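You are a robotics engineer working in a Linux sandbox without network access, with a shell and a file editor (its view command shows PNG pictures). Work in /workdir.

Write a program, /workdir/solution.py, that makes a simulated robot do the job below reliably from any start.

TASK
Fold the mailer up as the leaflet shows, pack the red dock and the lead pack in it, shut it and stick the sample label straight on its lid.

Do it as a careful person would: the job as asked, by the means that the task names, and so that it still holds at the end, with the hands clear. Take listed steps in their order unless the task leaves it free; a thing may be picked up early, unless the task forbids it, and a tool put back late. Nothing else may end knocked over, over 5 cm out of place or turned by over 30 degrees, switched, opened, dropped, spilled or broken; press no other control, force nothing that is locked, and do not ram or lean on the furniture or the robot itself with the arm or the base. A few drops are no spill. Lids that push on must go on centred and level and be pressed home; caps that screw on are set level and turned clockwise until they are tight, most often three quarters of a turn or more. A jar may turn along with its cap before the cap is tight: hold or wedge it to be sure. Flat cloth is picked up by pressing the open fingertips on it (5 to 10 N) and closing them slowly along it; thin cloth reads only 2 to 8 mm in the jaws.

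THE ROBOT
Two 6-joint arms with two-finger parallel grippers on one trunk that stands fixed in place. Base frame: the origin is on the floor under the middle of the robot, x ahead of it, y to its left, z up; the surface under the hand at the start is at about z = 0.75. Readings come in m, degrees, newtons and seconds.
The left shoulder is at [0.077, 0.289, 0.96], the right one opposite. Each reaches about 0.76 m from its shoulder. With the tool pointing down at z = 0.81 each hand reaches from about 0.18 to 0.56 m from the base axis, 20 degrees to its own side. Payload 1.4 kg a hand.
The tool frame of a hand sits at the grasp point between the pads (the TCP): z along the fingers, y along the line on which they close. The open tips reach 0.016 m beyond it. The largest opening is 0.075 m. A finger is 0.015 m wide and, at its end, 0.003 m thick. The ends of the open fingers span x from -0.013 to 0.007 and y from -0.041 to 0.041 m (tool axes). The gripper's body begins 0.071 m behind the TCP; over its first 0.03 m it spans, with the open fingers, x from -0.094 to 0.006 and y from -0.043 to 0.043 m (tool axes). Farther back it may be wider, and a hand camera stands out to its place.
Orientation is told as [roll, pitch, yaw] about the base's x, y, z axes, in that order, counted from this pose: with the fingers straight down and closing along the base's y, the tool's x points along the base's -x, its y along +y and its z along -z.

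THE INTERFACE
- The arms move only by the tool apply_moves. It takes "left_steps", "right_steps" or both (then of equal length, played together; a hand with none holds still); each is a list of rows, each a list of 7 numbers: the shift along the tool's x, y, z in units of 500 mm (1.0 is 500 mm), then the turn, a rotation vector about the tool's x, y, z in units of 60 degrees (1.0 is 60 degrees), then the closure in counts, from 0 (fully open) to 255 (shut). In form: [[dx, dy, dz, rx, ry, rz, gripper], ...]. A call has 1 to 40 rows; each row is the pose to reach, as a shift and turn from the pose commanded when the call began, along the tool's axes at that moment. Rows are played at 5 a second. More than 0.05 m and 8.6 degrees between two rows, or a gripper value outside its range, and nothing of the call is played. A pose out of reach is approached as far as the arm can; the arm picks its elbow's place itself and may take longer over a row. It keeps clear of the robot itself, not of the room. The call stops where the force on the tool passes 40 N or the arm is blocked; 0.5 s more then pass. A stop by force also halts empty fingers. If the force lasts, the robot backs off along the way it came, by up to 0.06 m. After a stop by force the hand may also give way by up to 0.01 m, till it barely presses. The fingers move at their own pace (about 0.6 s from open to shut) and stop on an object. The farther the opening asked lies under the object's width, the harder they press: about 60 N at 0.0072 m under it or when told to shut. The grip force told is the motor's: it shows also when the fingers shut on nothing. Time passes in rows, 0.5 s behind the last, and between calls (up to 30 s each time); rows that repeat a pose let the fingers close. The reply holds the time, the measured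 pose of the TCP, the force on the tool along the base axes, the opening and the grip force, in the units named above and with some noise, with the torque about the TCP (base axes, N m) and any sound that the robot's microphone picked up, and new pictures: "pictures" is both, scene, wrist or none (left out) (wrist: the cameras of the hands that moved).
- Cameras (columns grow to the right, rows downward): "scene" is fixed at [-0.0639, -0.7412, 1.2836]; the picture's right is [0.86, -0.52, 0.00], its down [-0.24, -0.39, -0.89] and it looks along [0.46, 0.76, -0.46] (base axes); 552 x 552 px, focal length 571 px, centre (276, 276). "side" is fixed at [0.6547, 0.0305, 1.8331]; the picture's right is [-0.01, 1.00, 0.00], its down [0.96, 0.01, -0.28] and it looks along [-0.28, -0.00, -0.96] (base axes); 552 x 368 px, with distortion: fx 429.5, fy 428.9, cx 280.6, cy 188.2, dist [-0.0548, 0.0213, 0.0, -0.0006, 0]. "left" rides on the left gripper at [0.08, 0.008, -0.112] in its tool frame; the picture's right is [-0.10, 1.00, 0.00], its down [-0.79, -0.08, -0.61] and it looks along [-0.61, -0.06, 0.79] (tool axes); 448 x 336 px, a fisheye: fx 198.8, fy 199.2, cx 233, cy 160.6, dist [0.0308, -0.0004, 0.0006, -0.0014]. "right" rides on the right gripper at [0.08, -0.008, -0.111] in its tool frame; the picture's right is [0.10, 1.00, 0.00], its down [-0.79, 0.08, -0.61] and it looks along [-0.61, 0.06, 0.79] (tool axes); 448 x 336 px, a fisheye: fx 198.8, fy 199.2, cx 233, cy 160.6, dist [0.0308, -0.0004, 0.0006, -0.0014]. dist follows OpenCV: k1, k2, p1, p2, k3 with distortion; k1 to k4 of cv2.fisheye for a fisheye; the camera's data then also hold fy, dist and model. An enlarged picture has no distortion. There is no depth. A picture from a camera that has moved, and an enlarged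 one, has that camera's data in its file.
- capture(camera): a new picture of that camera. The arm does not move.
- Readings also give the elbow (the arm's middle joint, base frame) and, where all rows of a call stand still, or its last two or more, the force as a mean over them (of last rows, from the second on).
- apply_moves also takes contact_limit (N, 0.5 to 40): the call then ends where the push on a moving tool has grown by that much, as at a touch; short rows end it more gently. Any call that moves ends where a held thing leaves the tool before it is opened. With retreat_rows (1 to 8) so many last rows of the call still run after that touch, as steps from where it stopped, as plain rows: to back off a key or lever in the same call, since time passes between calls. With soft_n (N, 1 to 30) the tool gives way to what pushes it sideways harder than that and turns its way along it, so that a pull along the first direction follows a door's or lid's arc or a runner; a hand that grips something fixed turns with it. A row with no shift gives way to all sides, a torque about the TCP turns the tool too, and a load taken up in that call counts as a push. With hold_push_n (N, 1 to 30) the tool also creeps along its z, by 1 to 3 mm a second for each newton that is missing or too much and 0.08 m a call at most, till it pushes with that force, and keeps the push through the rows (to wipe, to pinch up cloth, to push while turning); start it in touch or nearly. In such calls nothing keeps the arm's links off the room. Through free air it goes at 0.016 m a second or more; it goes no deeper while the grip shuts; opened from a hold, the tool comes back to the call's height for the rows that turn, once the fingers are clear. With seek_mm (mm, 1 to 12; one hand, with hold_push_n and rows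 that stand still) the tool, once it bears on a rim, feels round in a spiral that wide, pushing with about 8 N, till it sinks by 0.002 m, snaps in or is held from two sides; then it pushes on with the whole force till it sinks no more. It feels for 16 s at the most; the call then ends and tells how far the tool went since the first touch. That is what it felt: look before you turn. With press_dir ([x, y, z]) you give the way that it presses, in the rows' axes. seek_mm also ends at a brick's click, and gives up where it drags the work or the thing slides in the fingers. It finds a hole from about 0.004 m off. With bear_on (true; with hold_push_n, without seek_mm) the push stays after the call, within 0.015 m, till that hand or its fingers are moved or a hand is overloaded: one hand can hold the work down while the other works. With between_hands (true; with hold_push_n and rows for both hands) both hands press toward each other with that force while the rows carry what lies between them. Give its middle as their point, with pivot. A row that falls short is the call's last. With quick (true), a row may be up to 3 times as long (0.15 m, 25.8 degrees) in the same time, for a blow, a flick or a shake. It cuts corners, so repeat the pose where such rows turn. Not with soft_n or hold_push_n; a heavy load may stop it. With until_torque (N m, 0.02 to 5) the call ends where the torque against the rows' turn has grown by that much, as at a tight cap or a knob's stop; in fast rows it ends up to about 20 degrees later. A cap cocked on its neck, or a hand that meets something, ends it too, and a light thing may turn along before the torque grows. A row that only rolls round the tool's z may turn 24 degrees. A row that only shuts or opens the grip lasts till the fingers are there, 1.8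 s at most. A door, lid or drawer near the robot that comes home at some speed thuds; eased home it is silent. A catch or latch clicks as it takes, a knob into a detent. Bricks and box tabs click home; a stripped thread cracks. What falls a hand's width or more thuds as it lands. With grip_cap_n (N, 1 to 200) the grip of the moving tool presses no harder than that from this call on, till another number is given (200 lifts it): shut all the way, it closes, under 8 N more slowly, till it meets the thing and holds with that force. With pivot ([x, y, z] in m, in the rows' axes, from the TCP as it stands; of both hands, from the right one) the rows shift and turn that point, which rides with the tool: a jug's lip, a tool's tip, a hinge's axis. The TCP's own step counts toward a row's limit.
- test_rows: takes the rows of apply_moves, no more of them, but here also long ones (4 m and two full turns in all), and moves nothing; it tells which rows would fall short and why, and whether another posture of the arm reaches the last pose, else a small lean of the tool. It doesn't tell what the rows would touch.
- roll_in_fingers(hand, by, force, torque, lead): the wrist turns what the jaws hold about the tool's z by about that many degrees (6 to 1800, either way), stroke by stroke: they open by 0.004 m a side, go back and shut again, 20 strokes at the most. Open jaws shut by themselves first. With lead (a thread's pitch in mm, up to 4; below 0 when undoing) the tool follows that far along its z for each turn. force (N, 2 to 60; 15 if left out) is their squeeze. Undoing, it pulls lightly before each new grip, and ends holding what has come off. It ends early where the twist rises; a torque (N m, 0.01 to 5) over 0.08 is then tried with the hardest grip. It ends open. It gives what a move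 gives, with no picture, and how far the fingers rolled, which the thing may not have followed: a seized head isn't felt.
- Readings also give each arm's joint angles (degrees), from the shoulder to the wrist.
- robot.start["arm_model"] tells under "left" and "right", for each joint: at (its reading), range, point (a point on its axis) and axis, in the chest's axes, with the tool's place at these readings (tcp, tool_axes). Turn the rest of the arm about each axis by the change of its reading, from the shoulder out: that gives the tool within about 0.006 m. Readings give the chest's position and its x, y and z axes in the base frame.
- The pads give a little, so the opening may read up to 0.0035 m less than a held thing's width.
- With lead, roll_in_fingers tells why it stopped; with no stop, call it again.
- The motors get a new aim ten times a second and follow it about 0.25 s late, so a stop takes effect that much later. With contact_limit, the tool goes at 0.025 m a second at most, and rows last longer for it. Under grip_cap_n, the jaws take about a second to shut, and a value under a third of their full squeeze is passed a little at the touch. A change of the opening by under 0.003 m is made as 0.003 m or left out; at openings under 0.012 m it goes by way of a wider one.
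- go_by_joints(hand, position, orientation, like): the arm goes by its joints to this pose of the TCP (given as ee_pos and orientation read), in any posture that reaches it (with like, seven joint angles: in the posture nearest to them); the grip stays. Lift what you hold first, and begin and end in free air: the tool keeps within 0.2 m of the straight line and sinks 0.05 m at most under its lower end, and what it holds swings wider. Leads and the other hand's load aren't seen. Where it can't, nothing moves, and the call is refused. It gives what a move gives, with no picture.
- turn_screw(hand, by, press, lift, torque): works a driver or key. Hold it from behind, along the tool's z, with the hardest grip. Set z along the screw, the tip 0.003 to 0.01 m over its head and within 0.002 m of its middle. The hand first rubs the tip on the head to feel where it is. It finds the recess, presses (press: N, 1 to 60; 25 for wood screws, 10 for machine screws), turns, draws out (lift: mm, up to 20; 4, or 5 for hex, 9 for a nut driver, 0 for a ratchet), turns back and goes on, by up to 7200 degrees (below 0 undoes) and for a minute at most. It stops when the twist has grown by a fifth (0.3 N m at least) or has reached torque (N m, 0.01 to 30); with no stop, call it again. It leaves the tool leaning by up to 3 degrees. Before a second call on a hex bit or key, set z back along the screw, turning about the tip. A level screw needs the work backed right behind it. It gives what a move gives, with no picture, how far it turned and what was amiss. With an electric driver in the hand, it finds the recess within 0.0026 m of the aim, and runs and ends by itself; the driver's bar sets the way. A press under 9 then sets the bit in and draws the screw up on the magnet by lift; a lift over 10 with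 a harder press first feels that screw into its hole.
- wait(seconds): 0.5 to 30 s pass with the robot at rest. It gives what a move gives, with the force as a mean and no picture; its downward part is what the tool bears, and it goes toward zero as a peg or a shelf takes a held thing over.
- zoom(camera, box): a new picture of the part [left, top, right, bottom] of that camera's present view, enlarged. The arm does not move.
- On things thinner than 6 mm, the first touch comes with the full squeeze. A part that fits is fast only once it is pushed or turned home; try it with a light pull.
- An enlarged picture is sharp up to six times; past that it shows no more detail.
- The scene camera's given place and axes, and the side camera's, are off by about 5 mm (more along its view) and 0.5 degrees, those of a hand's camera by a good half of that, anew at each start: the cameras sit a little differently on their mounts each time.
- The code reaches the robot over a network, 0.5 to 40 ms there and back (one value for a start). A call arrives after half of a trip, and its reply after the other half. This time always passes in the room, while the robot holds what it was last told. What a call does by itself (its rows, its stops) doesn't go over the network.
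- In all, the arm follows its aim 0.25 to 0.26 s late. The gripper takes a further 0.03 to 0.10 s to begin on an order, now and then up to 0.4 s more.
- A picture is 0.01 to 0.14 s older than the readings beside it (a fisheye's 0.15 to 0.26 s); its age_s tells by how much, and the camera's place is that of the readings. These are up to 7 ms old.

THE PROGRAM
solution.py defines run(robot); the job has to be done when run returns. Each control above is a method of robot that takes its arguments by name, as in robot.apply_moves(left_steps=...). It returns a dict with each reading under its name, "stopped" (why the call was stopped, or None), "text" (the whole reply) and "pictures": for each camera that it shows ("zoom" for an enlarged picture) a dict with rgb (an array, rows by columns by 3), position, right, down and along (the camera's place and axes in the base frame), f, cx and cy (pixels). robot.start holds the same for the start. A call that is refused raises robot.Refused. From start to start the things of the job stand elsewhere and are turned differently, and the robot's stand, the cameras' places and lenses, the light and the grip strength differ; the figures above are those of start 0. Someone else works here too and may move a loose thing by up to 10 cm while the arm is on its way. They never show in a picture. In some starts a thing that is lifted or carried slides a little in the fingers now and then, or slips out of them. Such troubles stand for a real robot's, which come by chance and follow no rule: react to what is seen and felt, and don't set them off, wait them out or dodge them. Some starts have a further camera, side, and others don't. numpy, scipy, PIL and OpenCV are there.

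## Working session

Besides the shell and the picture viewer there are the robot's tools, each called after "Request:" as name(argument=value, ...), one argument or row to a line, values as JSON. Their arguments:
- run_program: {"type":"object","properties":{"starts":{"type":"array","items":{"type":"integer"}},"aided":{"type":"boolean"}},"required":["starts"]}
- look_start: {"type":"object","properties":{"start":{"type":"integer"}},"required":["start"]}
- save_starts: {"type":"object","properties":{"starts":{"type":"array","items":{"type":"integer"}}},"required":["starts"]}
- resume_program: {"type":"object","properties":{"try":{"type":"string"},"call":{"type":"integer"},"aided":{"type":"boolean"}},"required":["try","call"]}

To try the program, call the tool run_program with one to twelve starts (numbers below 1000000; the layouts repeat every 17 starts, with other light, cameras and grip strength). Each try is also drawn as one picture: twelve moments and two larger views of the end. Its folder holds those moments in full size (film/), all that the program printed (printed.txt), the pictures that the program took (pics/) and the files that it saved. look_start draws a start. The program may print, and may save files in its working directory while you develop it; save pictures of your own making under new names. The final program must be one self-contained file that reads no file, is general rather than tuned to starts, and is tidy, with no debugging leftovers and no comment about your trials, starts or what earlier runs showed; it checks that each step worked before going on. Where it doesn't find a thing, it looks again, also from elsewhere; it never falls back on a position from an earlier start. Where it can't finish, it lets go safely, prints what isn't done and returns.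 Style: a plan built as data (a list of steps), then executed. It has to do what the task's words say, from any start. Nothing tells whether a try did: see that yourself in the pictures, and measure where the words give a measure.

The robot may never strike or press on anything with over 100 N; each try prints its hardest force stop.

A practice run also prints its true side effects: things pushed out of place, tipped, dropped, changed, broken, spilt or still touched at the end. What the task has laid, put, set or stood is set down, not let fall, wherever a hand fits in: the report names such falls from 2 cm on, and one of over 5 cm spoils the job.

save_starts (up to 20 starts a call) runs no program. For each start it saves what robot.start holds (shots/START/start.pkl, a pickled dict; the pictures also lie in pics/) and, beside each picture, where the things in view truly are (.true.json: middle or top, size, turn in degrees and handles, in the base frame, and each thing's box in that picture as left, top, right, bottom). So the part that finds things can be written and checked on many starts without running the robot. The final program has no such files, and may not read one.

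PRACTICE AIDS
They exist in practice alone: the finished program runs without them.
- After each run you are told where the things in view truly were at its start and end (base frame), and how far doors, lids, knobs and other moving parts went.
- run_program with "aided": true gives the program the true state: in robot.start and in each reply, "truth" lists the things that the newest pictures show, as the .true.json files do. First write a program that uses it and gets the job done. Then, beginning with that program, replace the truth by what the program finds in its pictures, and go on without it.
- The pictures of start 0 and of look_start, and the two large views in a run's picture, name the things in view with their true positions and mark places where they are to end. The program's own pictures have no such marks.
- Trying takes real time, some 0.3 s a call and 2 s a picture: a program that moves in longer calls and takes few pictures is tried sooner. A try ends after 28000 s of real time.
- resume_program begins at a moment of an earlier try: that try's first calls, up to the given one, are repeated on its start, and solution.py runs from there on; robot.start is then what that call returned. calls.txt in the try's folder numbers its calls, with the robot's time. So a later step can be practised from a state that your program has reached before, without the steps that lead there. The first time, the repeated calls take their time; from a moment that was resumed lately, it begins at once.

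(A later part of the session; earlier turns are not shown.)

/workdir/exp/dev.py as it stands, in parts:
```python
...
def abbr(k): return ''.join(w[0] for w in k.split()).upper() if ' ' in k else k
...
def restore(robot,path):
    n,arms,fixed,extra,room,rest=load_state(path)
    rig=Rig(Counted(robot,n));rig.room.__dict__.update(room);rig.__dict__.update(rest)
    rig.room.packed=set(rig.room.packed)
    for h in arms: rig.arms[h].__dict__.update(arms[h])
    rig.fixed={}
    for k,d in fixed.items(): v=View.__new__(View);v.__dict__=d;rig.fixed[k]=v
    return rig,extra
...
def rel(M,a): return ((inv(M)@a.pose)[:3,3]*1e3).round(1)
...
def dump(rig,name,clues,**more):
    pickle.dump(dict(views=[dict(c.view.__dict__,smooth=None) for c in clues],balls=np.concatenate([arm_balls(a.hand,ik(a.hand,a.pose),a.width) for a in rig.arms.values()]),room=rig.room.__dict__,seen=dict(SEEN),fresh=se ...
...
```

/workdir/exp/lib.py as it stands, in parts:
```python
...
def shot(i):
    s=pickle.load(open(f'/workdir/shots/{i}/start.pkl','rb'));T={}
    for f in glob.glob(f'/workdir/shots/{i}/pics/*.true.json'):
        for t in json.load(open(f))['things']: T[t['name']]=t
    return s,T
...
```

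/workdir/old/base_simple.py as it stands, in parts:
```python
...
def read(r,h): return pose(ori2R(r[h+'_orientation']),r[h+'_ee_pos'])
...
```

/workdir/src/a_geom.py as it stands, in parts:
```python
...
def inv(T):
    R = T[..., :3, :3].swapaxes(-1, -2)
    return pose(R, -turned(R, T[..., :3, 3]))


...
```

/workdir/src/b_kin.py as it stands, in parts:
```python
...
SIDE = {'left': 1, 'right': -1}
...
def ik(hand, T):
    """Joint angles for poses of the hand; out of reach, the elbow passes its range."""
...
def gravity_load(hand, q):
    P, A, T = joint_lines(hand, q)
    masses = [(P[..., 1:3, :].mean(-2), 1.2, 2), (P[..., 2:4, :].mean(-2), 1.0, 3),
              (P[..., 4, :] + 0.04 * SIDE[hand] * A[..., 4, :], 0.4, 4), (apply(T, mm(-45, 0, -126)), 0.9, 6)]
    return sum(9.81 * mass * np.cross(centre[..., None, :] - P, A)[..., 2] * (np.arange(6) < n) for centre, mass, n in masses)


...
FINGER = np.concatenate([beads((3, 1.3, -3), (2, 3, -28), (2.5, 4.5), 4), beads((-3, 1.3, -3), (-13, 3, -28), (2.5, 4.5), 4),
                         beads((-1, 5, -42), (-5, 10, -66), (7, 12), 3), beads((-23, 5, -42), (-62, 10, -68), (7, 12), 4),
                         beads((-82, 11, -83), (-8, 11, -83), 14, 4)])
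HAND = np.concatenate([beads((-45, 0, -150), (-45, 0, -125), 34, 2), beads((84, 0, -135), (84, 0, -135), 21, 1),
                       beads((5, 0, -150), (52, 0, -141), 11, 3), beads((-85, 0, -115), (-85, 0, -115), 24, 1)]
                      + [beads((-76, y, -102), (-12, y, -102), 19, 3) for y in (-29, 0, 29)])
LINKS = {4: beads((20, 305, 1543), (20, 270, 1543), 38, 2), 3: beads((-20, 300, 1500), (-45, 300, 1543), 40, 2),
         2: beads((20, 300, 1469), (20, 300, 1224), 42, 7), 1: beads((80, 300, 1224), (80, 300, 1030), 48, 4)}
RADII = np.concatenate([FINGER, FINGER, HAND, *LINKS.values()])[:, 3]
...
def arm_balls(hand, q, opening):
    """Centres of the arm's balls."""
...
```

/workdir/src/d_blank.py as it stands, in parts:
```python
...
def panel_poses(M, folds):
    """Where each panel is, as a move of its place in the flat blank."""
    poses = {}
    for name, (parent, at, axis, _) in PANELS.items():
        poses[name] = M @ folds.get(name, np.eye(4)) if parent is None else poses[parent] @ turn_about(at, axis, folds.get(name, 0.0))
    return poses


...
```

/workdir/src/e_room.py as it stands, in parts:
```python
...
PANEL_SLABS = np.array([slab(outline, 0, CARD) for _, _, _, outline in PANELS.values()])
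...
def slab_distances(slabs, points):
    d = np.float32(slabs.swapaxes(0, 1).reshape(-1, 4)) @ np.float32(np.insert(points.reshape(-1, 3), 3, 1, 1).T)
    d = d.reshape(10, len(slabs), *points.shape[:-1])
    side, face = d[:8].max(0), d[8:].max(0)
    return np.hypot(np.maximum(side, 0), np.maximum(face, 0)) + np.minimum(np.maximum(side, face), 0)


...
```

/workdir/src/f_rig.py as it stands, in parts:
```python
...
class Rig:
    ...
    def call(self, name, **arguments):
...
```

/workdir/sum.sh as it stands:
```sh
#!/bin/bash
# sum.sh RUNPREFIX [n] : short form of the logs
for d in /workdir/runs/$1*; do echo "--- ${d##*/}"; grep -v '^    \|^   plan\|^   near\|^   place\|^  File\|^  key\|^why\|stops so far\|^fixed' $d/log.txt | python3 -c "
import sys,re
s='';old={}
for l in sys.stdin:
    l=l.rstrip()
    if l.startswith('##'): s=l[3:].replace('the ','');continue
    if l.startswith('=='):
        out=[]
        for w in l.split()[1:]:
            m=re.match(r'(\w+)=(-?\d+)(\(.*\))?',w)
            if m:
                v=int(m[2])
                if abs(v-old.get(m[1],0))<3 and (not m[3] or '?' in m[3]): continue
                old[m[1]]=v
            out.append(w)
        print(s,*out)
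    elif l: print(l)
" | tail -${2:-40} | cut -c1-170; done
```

View /workdir/v/a.png

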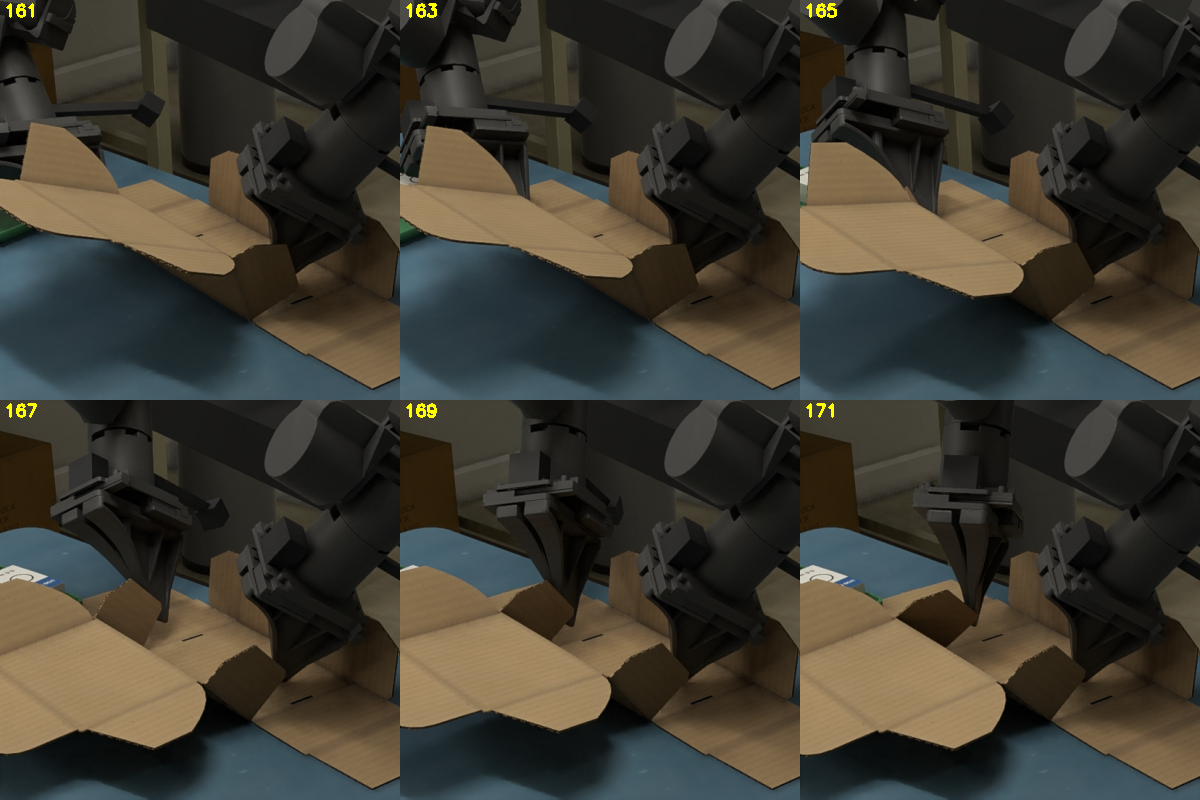

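```bash
cd /workdir && cat > exp/t_fric.py <<'E'
exec(open('/workdir/exp/lib.py').read())
D={}
for run in sorted(glob.glob('/workdir/runs/074_start*')):
    A=pickle.load(open(run+'/auto.pkl','rb'));S=[(n,pickle.loads(A[n])[1]) for n in sorted(A)]
    for h in SIDE:
        rows=[]
        for (_,p),(n,a) in zip(S,S[1:]):
            p,a=p[h],a[h]
            if len(a['queue']) or a['at_work'] or np.any(a['push']): continue
            ok=(abs(a['q']-p['q'])>np.radians(1.5))&(abs(a['lean'])>.99)
            rows.append(np.r_[np.where(ok,np.degrees(a['command']-a['q']),np.nan),a['lean'],gravity_load(h,a['q'])])
        R=D[run[-2:],h]=np.array(rows)
        up=np.array([np.nanmedian(R[R[:,6+j]>0,j]) for j in range(6)]);dn=np.array([np.nanmedian(R[R[:,6+j]<0,j]) for j in range(6)])
        res=R[:,:6]-np.where(R[:,6:12]>0,up,dn)
        print(run[-2:],h[0],((up-dn)/2).round(2),((up+dn)/2).round(2),(1.5*np.nanmedian(abs(res),0)).round(2))
    if run.endswith('39'):
        for n,a in S:
            if 158<=n<=167: a=a['right'];print('    ',n,np.degrees(a['aim']).round(1),'miss',np.degrees(a['aim']-a['q']).round(1),'trail',np.degrees(a['command']-a['q']).round(1),a['lean'].round(1))
pickle.dump(D,open('/tmp/fric.pkl','wb'))
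E
python3 exp/t_fric.py 2>&1 | grep -v Warn | cut -c1-200
```

```text
  up=np.array([np.nanmedian(R[R[:,6+j]>0,j]) for j in range(6)]);dn=np.array([np.nanmedian(R[R[:,6+j]<0,j]) for j in range(6)])
34 l [0.3  1.01 0.69  nan 0.65 0.58] [-0.    0.03 -0.1    nan -0.14 -0.02] [0.15 0.46 0.23 0.4  0.2  0.14]
34 r [0.24 0.81 0.62 1.13 0.68 0.74] [-0.1  -0.31 -0.15  0.12 -0.15  0.01] [0.2  0.35 0.22 0.51 0.32 0.26]
35 l [0.22 0.95 0.88 0.61 0.56 0.49] [-0.13 -0.2   0.04  0.04 -0.43  0.06] [0.18 0.31 0.49 0.5  0.35 0.17]
35 r [0.34 1.23 0.75  nan 0.69 0.65] [-0.05 -0.19  0.08   nan -0.11  0.05] [0.16 0.32 0.37 0.45 0.12 0.2 ]
36 l [0.32 1.16 0.72 0.61 0.7  0.48] [ 0.06 -0.28 -0.07 -0.   -0.17  0.03] [0.09 0.45 0.36 0.33 0.22 0.16]
36 r [0.35 0.99 0.73 0.79 0.79 0.71] [ 0.01  0.01 -0.17  0.2  -0.12 -0.06] [0.15 0.54 0.32 0.54 0.25 0.22]
37 l [0.24 0.97 0.77 0.78 0.8  0.61] [ 0.01 -0.24 -0.01  0.03 -0.27  0.04] [0.23 0.49 0.44 0.5  0.13 0.23]
37 r [0.32 1.03 0.72  nan 0.82 0.56] [ 0.15 -0.27  0.03   nan -0.1   0.13] [0.21 0.28 0.22 0.39 0.15 0.16]
38 l [0.24 1.08 0.78 0.53 0.63 0.46] [-0.12  0.   -0.06 -0.01 -0.44 -0.08] [0.17 0.28 0.3  0.4  0.32 0.21]
38 r [0.34 1.17 0.86  nan 0.8  0.58] [ 0.03 -0.28 -0.14   nan  0.08 -0.03] [0.13 0.44 0.32 0.2  0.14 0.18]
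39 l [0.33 0.95 0.74 1.01 0.79 0.68] [-0.03 -0.14 -0.01  0.32 -0.14 -0.04] [0.13 0.17 0.14 0.47 0.21 0.19]
39 r [0.25  nan 0.83 0.87 0.33 0.56] [-0.03   nan -0.06  0.02 -0.66 -0.1 ] [0.14 0.29 0.34 0.28 0.28 0.16]
     158 [21.9 76.6 41.7 56.5 42.9 16.3] miss [-0.2  0.1  0.1 -0.4 -0.3  0.1] trail [ 0.3  1.1  0.7 -1.1  0.4  0.8] [ 1.   1.   1.  -1.   0.9  1. ]
     160 [22.1 78.3 39.1 57.6 43.  16.5] miss [-0.2  1.1 -1.8  0.7 -0.2  0. ] trail [ 0.2  2.1 -2.4  1.3 -0.4  0.7] [ 1.   1.  -1.   1.  -0.2  1. ]
     161 [ 21.4  52.4 101.5 -11.5  44.5  36.8] miss [ 0.4 -0.5 -0.5 -3.3  0.1  1. ] trail [ 0.  -1.5  0.2 -3.8  0.7  1.7] [-0.9 -1.   1.  -1.   1.   1. ]
     163 [ 24.2  46.9 113.9 -26.   52.8  41.6] miss [ 0.4 -0.7 -0.5 -2.4 -0.6  0.5] trail [ 0.6 -1.7 -0.  -3.4  1.   1.1] [ 1. -1.  1. -1.  1.  1.]
     165 [ 28.7  41.5 117.7 -24.6  62.7  34.3] miss [ 0.9 -0.8 -0.5 -2.  -1.5  0.3] trail [ 1.3 -1.8  0.1 -1.4 -0.1 -0.5] [ 1. -1.  1.  1.  1. -1.]
     167 [ 34.8  37.6 115.9 -16.3  73.5  22.4] miss [-0.6 -0.7  0.  -0.4  1.2 -0.5] trail [ 0.3 -1.8 -0.7 -0.1  0.9 -0.9] [ 1. -1. -1.  1.  1. -1.]
40 l [0.17 0.99 0.66  nan 0.82 0.54] [-0.23 -0.14 -0.19   nan -0.22 -0.12] [0.27 0.36 0.18 0.3  0.26 0.19]
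40 r [0.37 0.97 0.77  nan 0.83 0.49] [-0.02 -0.23 -0.09   nan -0.21 -0.01] [0.24 0.31 0.32 0.4  0.35 0.23]
41 l [0.26 1.24 0.67 0.67 0.87 0.45] [-0.14 -0.11 -0.15 -0.04 -0.4   0.01] [0.2  0.33 0.34 0.42 0.27 0.2 ]
41 r [0.33 1.02 0.8   nan 0.77 0.49] [ 0.01 -0.24 -0.03   nan -0.08  0.03] [0.19 0.42 0.39 0.34 0.14 0.19]
42 l [0.24 1.3  0.84  nan 0.62 0.68] [ 0.03  0.04 -0.13   nan -0.09  0.01] [0.08 0.24 0.25 0.3  0.2  0.17]
42 r [0.36 1.03 0.63  nan 0.85 0.68] [ 0.03 -0.14  0.06   nan -0.21  0.05] [0.08 0.24 0.15 0.41 0.09 0.15]
43 l [0.34 0.81 0.66 0.99 0.81 0.47] [-0.08 -0.1  -0.22  0.38 -0.09 -0.11] [0.15 0.29 0.24 0.19 0.19 0.16]
43 r [0.41 1.17 0.76 0.79 0.93 0.52] [-0.04 -0.17 -0.17  0.3  -0.26 -0.06] [0.11 0.39 0.11 0.2  0.17 0.22]
44 l [0.46 0.99 0.69 1.11 0.2  0.49] [-0.09 -0.23 -0.22  0.44 -0.62 -0.14] [0.26 0.46 0.25 0.43 0.27 0.25]
44 r [0.4  1.36 0.69  nan 0.53 0.59] [ 0.02  0.21  0.02   nan -0.07 -0.07] [0.1  0.19 0.34 0.42 0.21 0.2 ]
45 l [0.31 0.94 0.77 0.92 0.73 0.65] [ 0.04 -0.   -0.01  0.2  -0.02 -0.01] [0.11 0.37 0.1  0.18 0.18 0.14]
45 r [0.26 0.98 0.79 0.49 0.82 0.6 ] [-0.06 -0.12 -0.07  0.04 -0.22 -0.04] [0.14 0.32 0.25 0.13 0.06 0.16]
```

```bash
cd /workdir && cat > exp/t_near.py <<'E'
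"""t_near.py RUN hand call.. : nearest panel to each part of the arm"""
exec(open('/workdir/exp/lib.py').read())
names=['F%d'%i for i in range(len(FINGER))]*2+['H%d'%i for i in range(len(HAND))]+['L%d.%d'%(j,i) for j,b in LINKS.items() for i in range(len(b))]
class R: start=shot(3)[0];Refused=Exception
for c in sys.argv[3:]:
    c,*fs=c.split(',');rig,_=restore(R,sys.argv[1]+'@'+c);a=rig.arms[sys.argv[2]];room=rig.room
    F={**room.folds,**{f.split('=')[0].replace('_',' '):float(f.split('=')[1]) for f in fs}}
    B=arm_balls(a.hand,ik(a.hand,a.pose),a.width);out=[]
    for k,(n,T) in enumerate(panel_poses(room.M,F).items()):
        d=slab_distances((PANEL_SLABS[k]@inv(T))[None],B)[0]-RADII;out.append((round(d.min()*1e3),abbr(n),names[d.argmin()]))
    print(c,'tip',rel(room.M,a),'z',(inv(room.M)@a.pose)[:3,2].round(2),'x',(inv(room.M)@a.pose)[:3,0].round(2),sorted(out)[:4],a.force.round(1))
E
python3 exp/t_near.py 074_start39 right 160 161,back_ear_right=3,back=73 163,back_ear_right=14,back=69 165,back_ear_right=21,back=64 167,back_ear_right=74,back=47
```

```text
160 tip [  81.8 -108.4   11.4] z [-0.14  0.73 -0.67] x [-0.99 -0.12  0.09] [(6, 'BER', 'F3'), (27, 'OR', 'F0'), (29, 'floor', 'F0'), (32, 'IR', 'F1')] [-5.5 -1.9  1.4]
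161 tip [  49.3 -119.9    3.6] z [ 0.18  0.81 -0.56] x [-0.98  0.13 -0.13] [(-2, 'BER', 'F4'), (0, 'OR', 'F0'), (10, 'TR', 'F2'), (12, 'IR', 'F3')] [ 1.1 -0.8 -0.2]
163 tip [  41.1 -118.     5.3] z [ 0.32  0.75 -0.57] x [-0.95  0.22 -0.24] [(-3, 'BER', 'F4'), (1, 'OR', 'F0'), (13, 'TR', 'F2'), (15, 'IR', 'F3')] [ 1.5 -1.7 -2.1]
165 tip [  37.6 -116.4    8.1] z [ 0.4   0.66 -0.64] x [-0.9   0.16 -0.4 ] [(-3, 'BER', 'F4'), (4, 'OR', 'F0'), (18, 'TR', 'F2'), (21, 'IR', 'F3')] [ 1.6 -2.6 -1.3]
167 tip [ 23.8 -86.8  19.8] z [ 0.4   0.61 -0.68] x [-0.83 -0.06 -0.55] [(-2, 'BER', 'F5'), (16, 'OR', 'F0'), (18, 'floor', 'F0'), (32, 'back', 'F4')] [-0.9 -0.6 -3.3]
```

```bash
cd /workdir && awk '/## roll in the right wall/{n++} n==3' runs/074_start36/log.txt | grep -v "stops so far" | cut -c1-110 | head -16; awk '/## roll in the left wall/{n++} n>=2' runs/074_start43/log.txt | grep -v "stops so far" | cut -c1-110 | head -30;  awk '/## roll in the left wall/{n++} n==2' runs/074_start40/log.txt | grep -v "stops so far" | cut -c1-110 | head -14; ./sum.sh 074_start40 90 | grep "roll in"
```

```text
## roll in the right wall
   plan right 0 0.49 [0. 0. 0.] 0.49 [-0.3  0.4  0.3 -0.3 -0.4]
   near 0.55 [-1.8 -2.7 -1.5] [ 0.1 -0.4  0.5]
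     2 @430 [5. 2. 4.] [0. 0.] 51/67/49 [50, 12, 98] 91/88 w 38 38
     3 @431 [-2. -4. -3.] [0. 1.] 66/58/46 [70, 12, 98] 91/88 w 35 36
     4 @432 [2. 0. 1.] [0.6] 87/60/50 [88, 12, 98] 91/88 w 41 40
     5 @433 [5. 3. 2.] [0.8] 90/70/58 [90, 12, 110] 91/88 w 32 32
     6 @434 [6. 4. 2.] [1.2] 90/84/68 [90, 17, 125] 91/88 w 23 24
     7 @435 [ 7.  2. -1.] [1.7] 90/90/76 [90, 35, 125] 91/88 w 16 17
     8 @436 [ 8. -2. -9.] [1.3] 90/80/90 [90, 49, 125] 91/88 w 13 11
     9 @437 [-1. -5. -2.] [] 90/75/101 [90, 90, 90] 91/88 w 11 12
     10 @438 [-2. -5. -1.] [] 90/75/101 [90, 90, 90] 91/88 w 11 12
     11 @439 [ 0. -4.  3.] [] 90/74/102 [90, 90, 90] 91/88 w 10 12
   ! 440 right hand out of reach, approached as far as the arm can: row 2 (row 2: the arm would meet the robot
TROUBLE a move fell short: out of reach
== @449 t718 q0.72/1 back=90 BEL=90 BER=80(89?) front=90 FEL=90 FER=79(90) IL=90 IR=117(103) lid=-55 OL=90 OR=
## roll in the left wall
   plan left 0 0.06 [0. 0. 0.] 0.09 [ 0.3  0.6 -0.4 -0.1  0.3]
   near 0.69 [-0.4 -1.7  0.6] [-0.   0.1 -0.3]
     2 @336 [10. -5.  2.] [0. 0.] 50/45/70 [54, 12, 99] 89/80 w 38 38
     3 @337 [ 5.  3. -1.] [0.9 0.2] 66/44/67 [70, 12, 99] 89/81 w 34 35
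     4 @338 [ 6. -7. -5.] [0.3] 81/34/76 [88, 12, 99] 89/92 w 38 39
     5 @339 [  9.  -7. -12.] [-1.3] 85/-6/115 [90, 12, 110] 89/92 w 34 32
   ! 340 stopped in row 2 (left hand): the force on the tool passed its limit at 43 N (the readings are from a
TROUBLE a move fell short: stopped in row 2 (left hand): the force on the tool passed its limit at 43 N (the r
== @349 t570 q0.79/1 back=81 BEL=91 BER=91 front=89 FEL=91 FER=86 IL=75(71) lid=-55 OL=50 TL=2 WL=36 M 358 48 
## roll in the left wall
   plan left 0 0.01 [0. 0. 0.] 0.04 [ 0.4  0.4 -0.3  0.1  0.3]
   near 0.78 [-0.8 -0.7 -0.6] [-0.2 -0.1 -0.3]
     2 @355 [ 3. -0.  1.] [0. 0.] 49/9/83 [50, 12, 73] 89/80 w 37 37
     3 @356 [1. 3. 0.] [-0.1  0.3] 65/10/83 [70, 12, 73] 89/80 w 37 37
     4 @357 [-3.  5. -7.] [0.7] 90/5/74 [88, 12, 78] 89/80 w 44 44
     5 @358 [  1.   1. -21.] [-1.3] 91/60/72 [90, 12, 110] 89/80 w 32 32
   ! 359 stopped in row 2 (left hand): the force on the tool passed its limit at 47 N (the readings are from a
TROUBLE a move fell short: stopped in row 2 (left hand): the force on the tool passed its limit at 47 N (the r
== @368 t595 q0.77/1 back=81 BEL=91 BER=91 front=90 FEL=91 FER=86 IL=95(67) lid=-55 OL=53 TL=4(30) WL=36 M 358
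## roll in the left wall
   plan left 0 0.27 [0. 0. 0.] 0.27 [ 0.2  0.5 -0.4 -0.2 -0.4]
   near 0.7 [-1. -1.  0.] [ 0.1  0.  -0.2]
     2 @373 [ 5. -0.  3.] [0. 0.] 51/36/80 [53, 12, 94] 89/80 w 38 38
     3 @374 [-0.  3. -0.] [-0.2  0.9] 64/32/77 [70, 12, 94] 89/80 w 35 36
     4 @375 [1. 2. 1.] [1.2] 90/31/75 [88, 12, 94] 89/80 w 41 41
     5 @376 [ 4. -4.  3.] [1.3] 90/41/94 [90, 12, 110] 89/80 w 30 32
     6 @377 [ 4. -4.  2.] [2.] 90/46/107 [90, 17, 125] 89/80 w 23 24
     7 @378 [ 5. -2.  2.] [2.5] 90/50/118 [90, 35, 125] 89/80 w 16 17
     8 @379 [ 0.  2. -0.] [2.9] 90/51/123 [90, 49, 125] 89/80 w 11 11
## roll in the left wall
   plan left 0 0.05 [ 1.   0.1 -0.1] 0.12 [ 0.4  0.6 -0.6  0.4  0.5]
   near 0.7 [-0.3  0.8  0.9] [-0.5 -0.  -0. ]
     4 @329 [-1.  3. -0.] [0. 0.] 10/13/42 [4, 12, 48] 85/77 w 0 0
     5 @330 [-1.  0. -0.] [-0.5  0.1] 32/9/35 [24, 12, 48] 85/77 w 0 0
     6 @331 [ 0. -1.  0.] [-0.6  0.2] 58/8/33 [48, 12, 48] 85/77 w 0 0
     7 @332 [-1. -1.  1.] [-0.4  0.2] 81/6/29 [68, 12, 48] 85/77 w 46 46
     8 @333 [ 2. -6.  4.] [-0.2  0.4] 91/14/42 [83, 12, 54] 85/77 w 54 54
     9 @334 [ 2. -3. -0.] [0.6 0.9] 92/33/47 [85, 12, 74] 85/77 w 54 53
     10 @335 [5. 0. 1.] [0.7] 91/56/48 [87, 12, 92] 85/77 w 44 44
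     11 @336 [ 7. -3.  1.] [0.9] 91/66/65 [90, 12, 110] 85/78 w 32 32
     12 @337 [ 7. -3.  0.] [1.1] 91/60/94 [90, 17, 125] 85/78 w 23 24
     13 @338 [ 8. -2. -1.] [1.2] 91/57/111 [90, 35, 125] 85/78 w 16 17
   ! 339 stopped in row 2 (left hand): the held thing left the tool; the commanded pose is now the measured on
roll in left wall @324 t539 q0.75/1 M 435 118 -8
roll in left wall @365 t604 q0.70/1 back=83 BEL=66(90?) front=89 FEL=64(89) IL=121(100) OL=91 TL=34(80) M 435 120 -8
roll in left wall @387 t635 q0.71/1 back=90 BEL=90 FEL=90 FER=75 IL=90 TL=90 M 432 116 -8
roll in right wall @433 t720 q0.73/1 M 440 46 9
roll in right wall @460 t764 q0.75/1 FER=90 IR=90 OR=90 TR=90 M 435 64 4
```

```bash
cd /workdir && cat ed.py exp/t_track.py; cat src/g_zsurvey.py | sed -n 60,170p
```

```text
def sub(f,*pairs):
    s=open(f).read()
    for a,b in pairs:
        assert a in s,(f,a)
        s=s.replace(a,b)
    open(f,'w').write(s)
def block(f,first,nxt,new):
    s=open(f).read();a=s.index(first);b=s.index(nxt,a+1) if nxt else len(s)
    open(f,'w').write(s[:a]+new+s[b:])
exec(open('/workdir/exp/lib.py').read())
def one(f,draw=False):
    d,views,room=load_dump(f);t=time.time()
    clues=[Clues(V,d['balls'],room.things.values(),*([(0.002,0.15)] if not V.fisheye else [])) for V in views]
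    res=[]
    for r in readings(room,clues):
        res.append(r);M,folds,q=max(res,key=lambda r:r[2])
        if q>0.5-0.025*len(res): break
    t=time.time()-t
    bad=[n for n in NAMES[1:] if abs(folds[n]-d['seen'].get(n,0))>(4 if n in d.get('fresh',NAMES) else 15)]
    if bad or len(res)>1 or draw: print(f[14:-4].replace('start','').replace('/look',''),d['step'][:14],'q%.2f/%d t%.1f'%(q,len(res),t),(M[:2,3]*1e3).round(),round(float(yaw_of(M)),1),' '.join('%s=%.0f(%.0f%s)'%(abbr(n),folds[n],d['seen'].get(n,0),'' if n in d.get('fresh',NAMES) else '?') for n in bad),flush=True)
    return [overlay(V,M,folds) for V in views] if draw else []
if __name__=='__main__':
    fs=[f for a in sys.argv[2:] for f in sorted(glob.glob('/workdir/runs/'+a+'*.pkl'))]
    ims=sum([one(f,int(sys.argv[1])) for f in fs],[]);print(len(fs))
    if ims: tile(ims,3,h=400)
    def placed(x):
        return flat_pose(*x) @ shift(-corners.mean(0) * [1, 1, 0])

    def hull(x):
        return ConvexHull(flat(apply(placed(x), corners) - eye))

    def misfit(x):
        sides = hull(x).equations
        return (seen @ sides[:, :2].T + sides[:, 2]).max(1) + 0.5 * distance / view.f[0]
    seen = flat(rays)
    if not 0.6 < cv2.contourArea(np.float32(1000 * seen)) / 1e6 / hull([*middle[:2], 45]).volume < 1.6:
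        return None, 1.0
    firsts = sorted(([*middle[:2], yaw] for yaw in range(-180, 180, 24)), key=lambda x: np.minimum(abs(misfit(x)), 0.008).mean())
    fit = min((least_squares(misfit, x, x_scale=[1, 1, 1500], loss='cauchy', f_scale=0.001, max_nfev=12) for x in firsts[:3]), key=lambda fit: fit.cost)
    return placed(fit.x), np.minimum(abs(fit.fun), 0.005).mean()


def find_thing(clues, name):
    """Where the pictures show a thing best, or None."""
    found = [(0.0038, None)]
    for c in clues:
        for corners, masks, doubt in LOOKS[name]:
            for outline in (outline for mask in masks(c.view.smooth) for outline in outlines(mask & (c.maps[..., 2] > 0))):
                T, misfit = fit_outline(c.view, outline, corners)
                if T is not None:
                    found += [(misfit + norm(T[:3, 3] - c.view.T[:3, 3]) / c.view.f[0] + doubt(c.view, place), place)
                              for place in (T, T @ turn_about(corners.mean(0), EZ, 180))]
    log('   find', name, round(min(f[0] for f in found) * 1e3, 1))  # DEV
    return min(found, key=lambda f: f[0])[1]


def note_thing(room, name, T):
    """The arms keep off the room beside the robot that lies farther out than the feeder: it is not looked at."""
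    room.places[name] = T
    length, width, height = SHAPES[name].max(0)
    room.things[name] = block(T, 2 * length + 0.004, 2 * width + 0.004, 0, height + 0.003)
    if name == 'label':
        room.things['feeder'] = block(T @ shift(mm(43, 0, 0)), 0.118, 0.12, 0, 0.075)
        room.unseen = block(shift([T[0, 3] - 0.65, max(T[1, 3] + 0.12, 0.375) + 0.5, 0]), 1, 1, 0, 2)


def map_bench(room, clues):
    """How far each spot of the bench lies from its edge and from all that stands on it."""
    grid = BENCH_CORNER + BENCH_CELL * np.stack(np.meshgrid(np.arange(120), np.arange(200), [0], indexing='ij'), -1)[:, :, 0]
    _, bench, clear, *_ = np.stack([c.at(c.view.project(grid)) for c in clues], 1)
    under = slab_distances(PANEL_SLABS @ inv(all_poses(room.M, room.folds)), grid).min(0) < 0.012
    free = cv2.morphologyEx(np.uint8((bench * clear).any(0) | under), cv2.MORPH_OPEN, np.ones((3, 3)))
    labels = cv2.connectedComponents(free)[1]
    free, within = labels == np.median(labels[under]), np.zeros_like(free)
    cv2.fillConvexPoly(within, cv2.convexHull(np.argwhere(free.T)), 1)
    free = cv2.morphologyEx(within & (free | ~clear.any(0)), cv2.MORPH_CLOSE, np.ones((5, 5)))
    room.bench = BENCH_CELL * (cv2.distanceTransform(free, cv2.DIST_L2, 3) - cv2.distanceTransform(1 - free, cv2.DIST_L2, 3))


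def overview(rig, swing=0):
    """Pictures of the whole bench from both raised hands and from the fixed cameras."""
    for arm in rig.arms.values():
        rig.travel(arm, home_pose(arm) @ pose(rot(EZ, swing * arm.s), np.zeros(3)), OPEN)
        rig.calm(arm)
    views = [rig.hand_view(arm) for arm in rig.arms.values()]
    for camera, known in rig.fixed.items():
        views.append(View(rig.call('capture', camera=camera)['pictures'][camera]))
        views[-1].T = known.T
    return [clues_of(rig, view) for view in views]


def survey(rig):
    if rig.room.M is None:
        return
    room, clues = rig.room, overview(rig, 25) + overview(rig, -15)
    for name in SHAPES:
        if name not in room.packed and (T := find_thing(clues, name)) is not None:
            note_thing(room, name, T)
    map_bench(room, clues)


def located(rig, name):
    """Where a thing is, after a new look round if that is not known."""
    if name not in rig.room.places:
        survey(rig)
    if name not in rig.room.places:
        raise Trouble('the %s is not to be seen' % name)
    return rig.room.places[name]


def forget(room, name):
    room.places.pop(name, None)
    room.things.pop(name, None)


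def found_again(room, clues, name, expected):
    """A thing's exact place in close pictures, if that is about where it was expected."""
    if (T := find_thing(clues, name)) is None:
        forget(room, name)
        raise Trouble('the %s is gone' % name)
    T = T @ flat_pose(0, 0, 180 * (T[:3, 0] @ expected[:3, 0] < 0), 0)
    log('   close', ((inv(expected) @ T)[:2, 3] * 1e3).round(1), yaw_of(inv(expected) @ T).round(1))  # DEV
    note_thing(room, name, T)
    if max(np.divide(gap(T, expected), (0.02, 20))) > 1:
        raise Trouble('the %s is not where it was' % name)
    return T


def nearest_arm(rig, T):
    return min(rig.arms.values(), key=lambda arm: norm(T[:3, 3] - CHAIN[arm.hand][0][0]))
```

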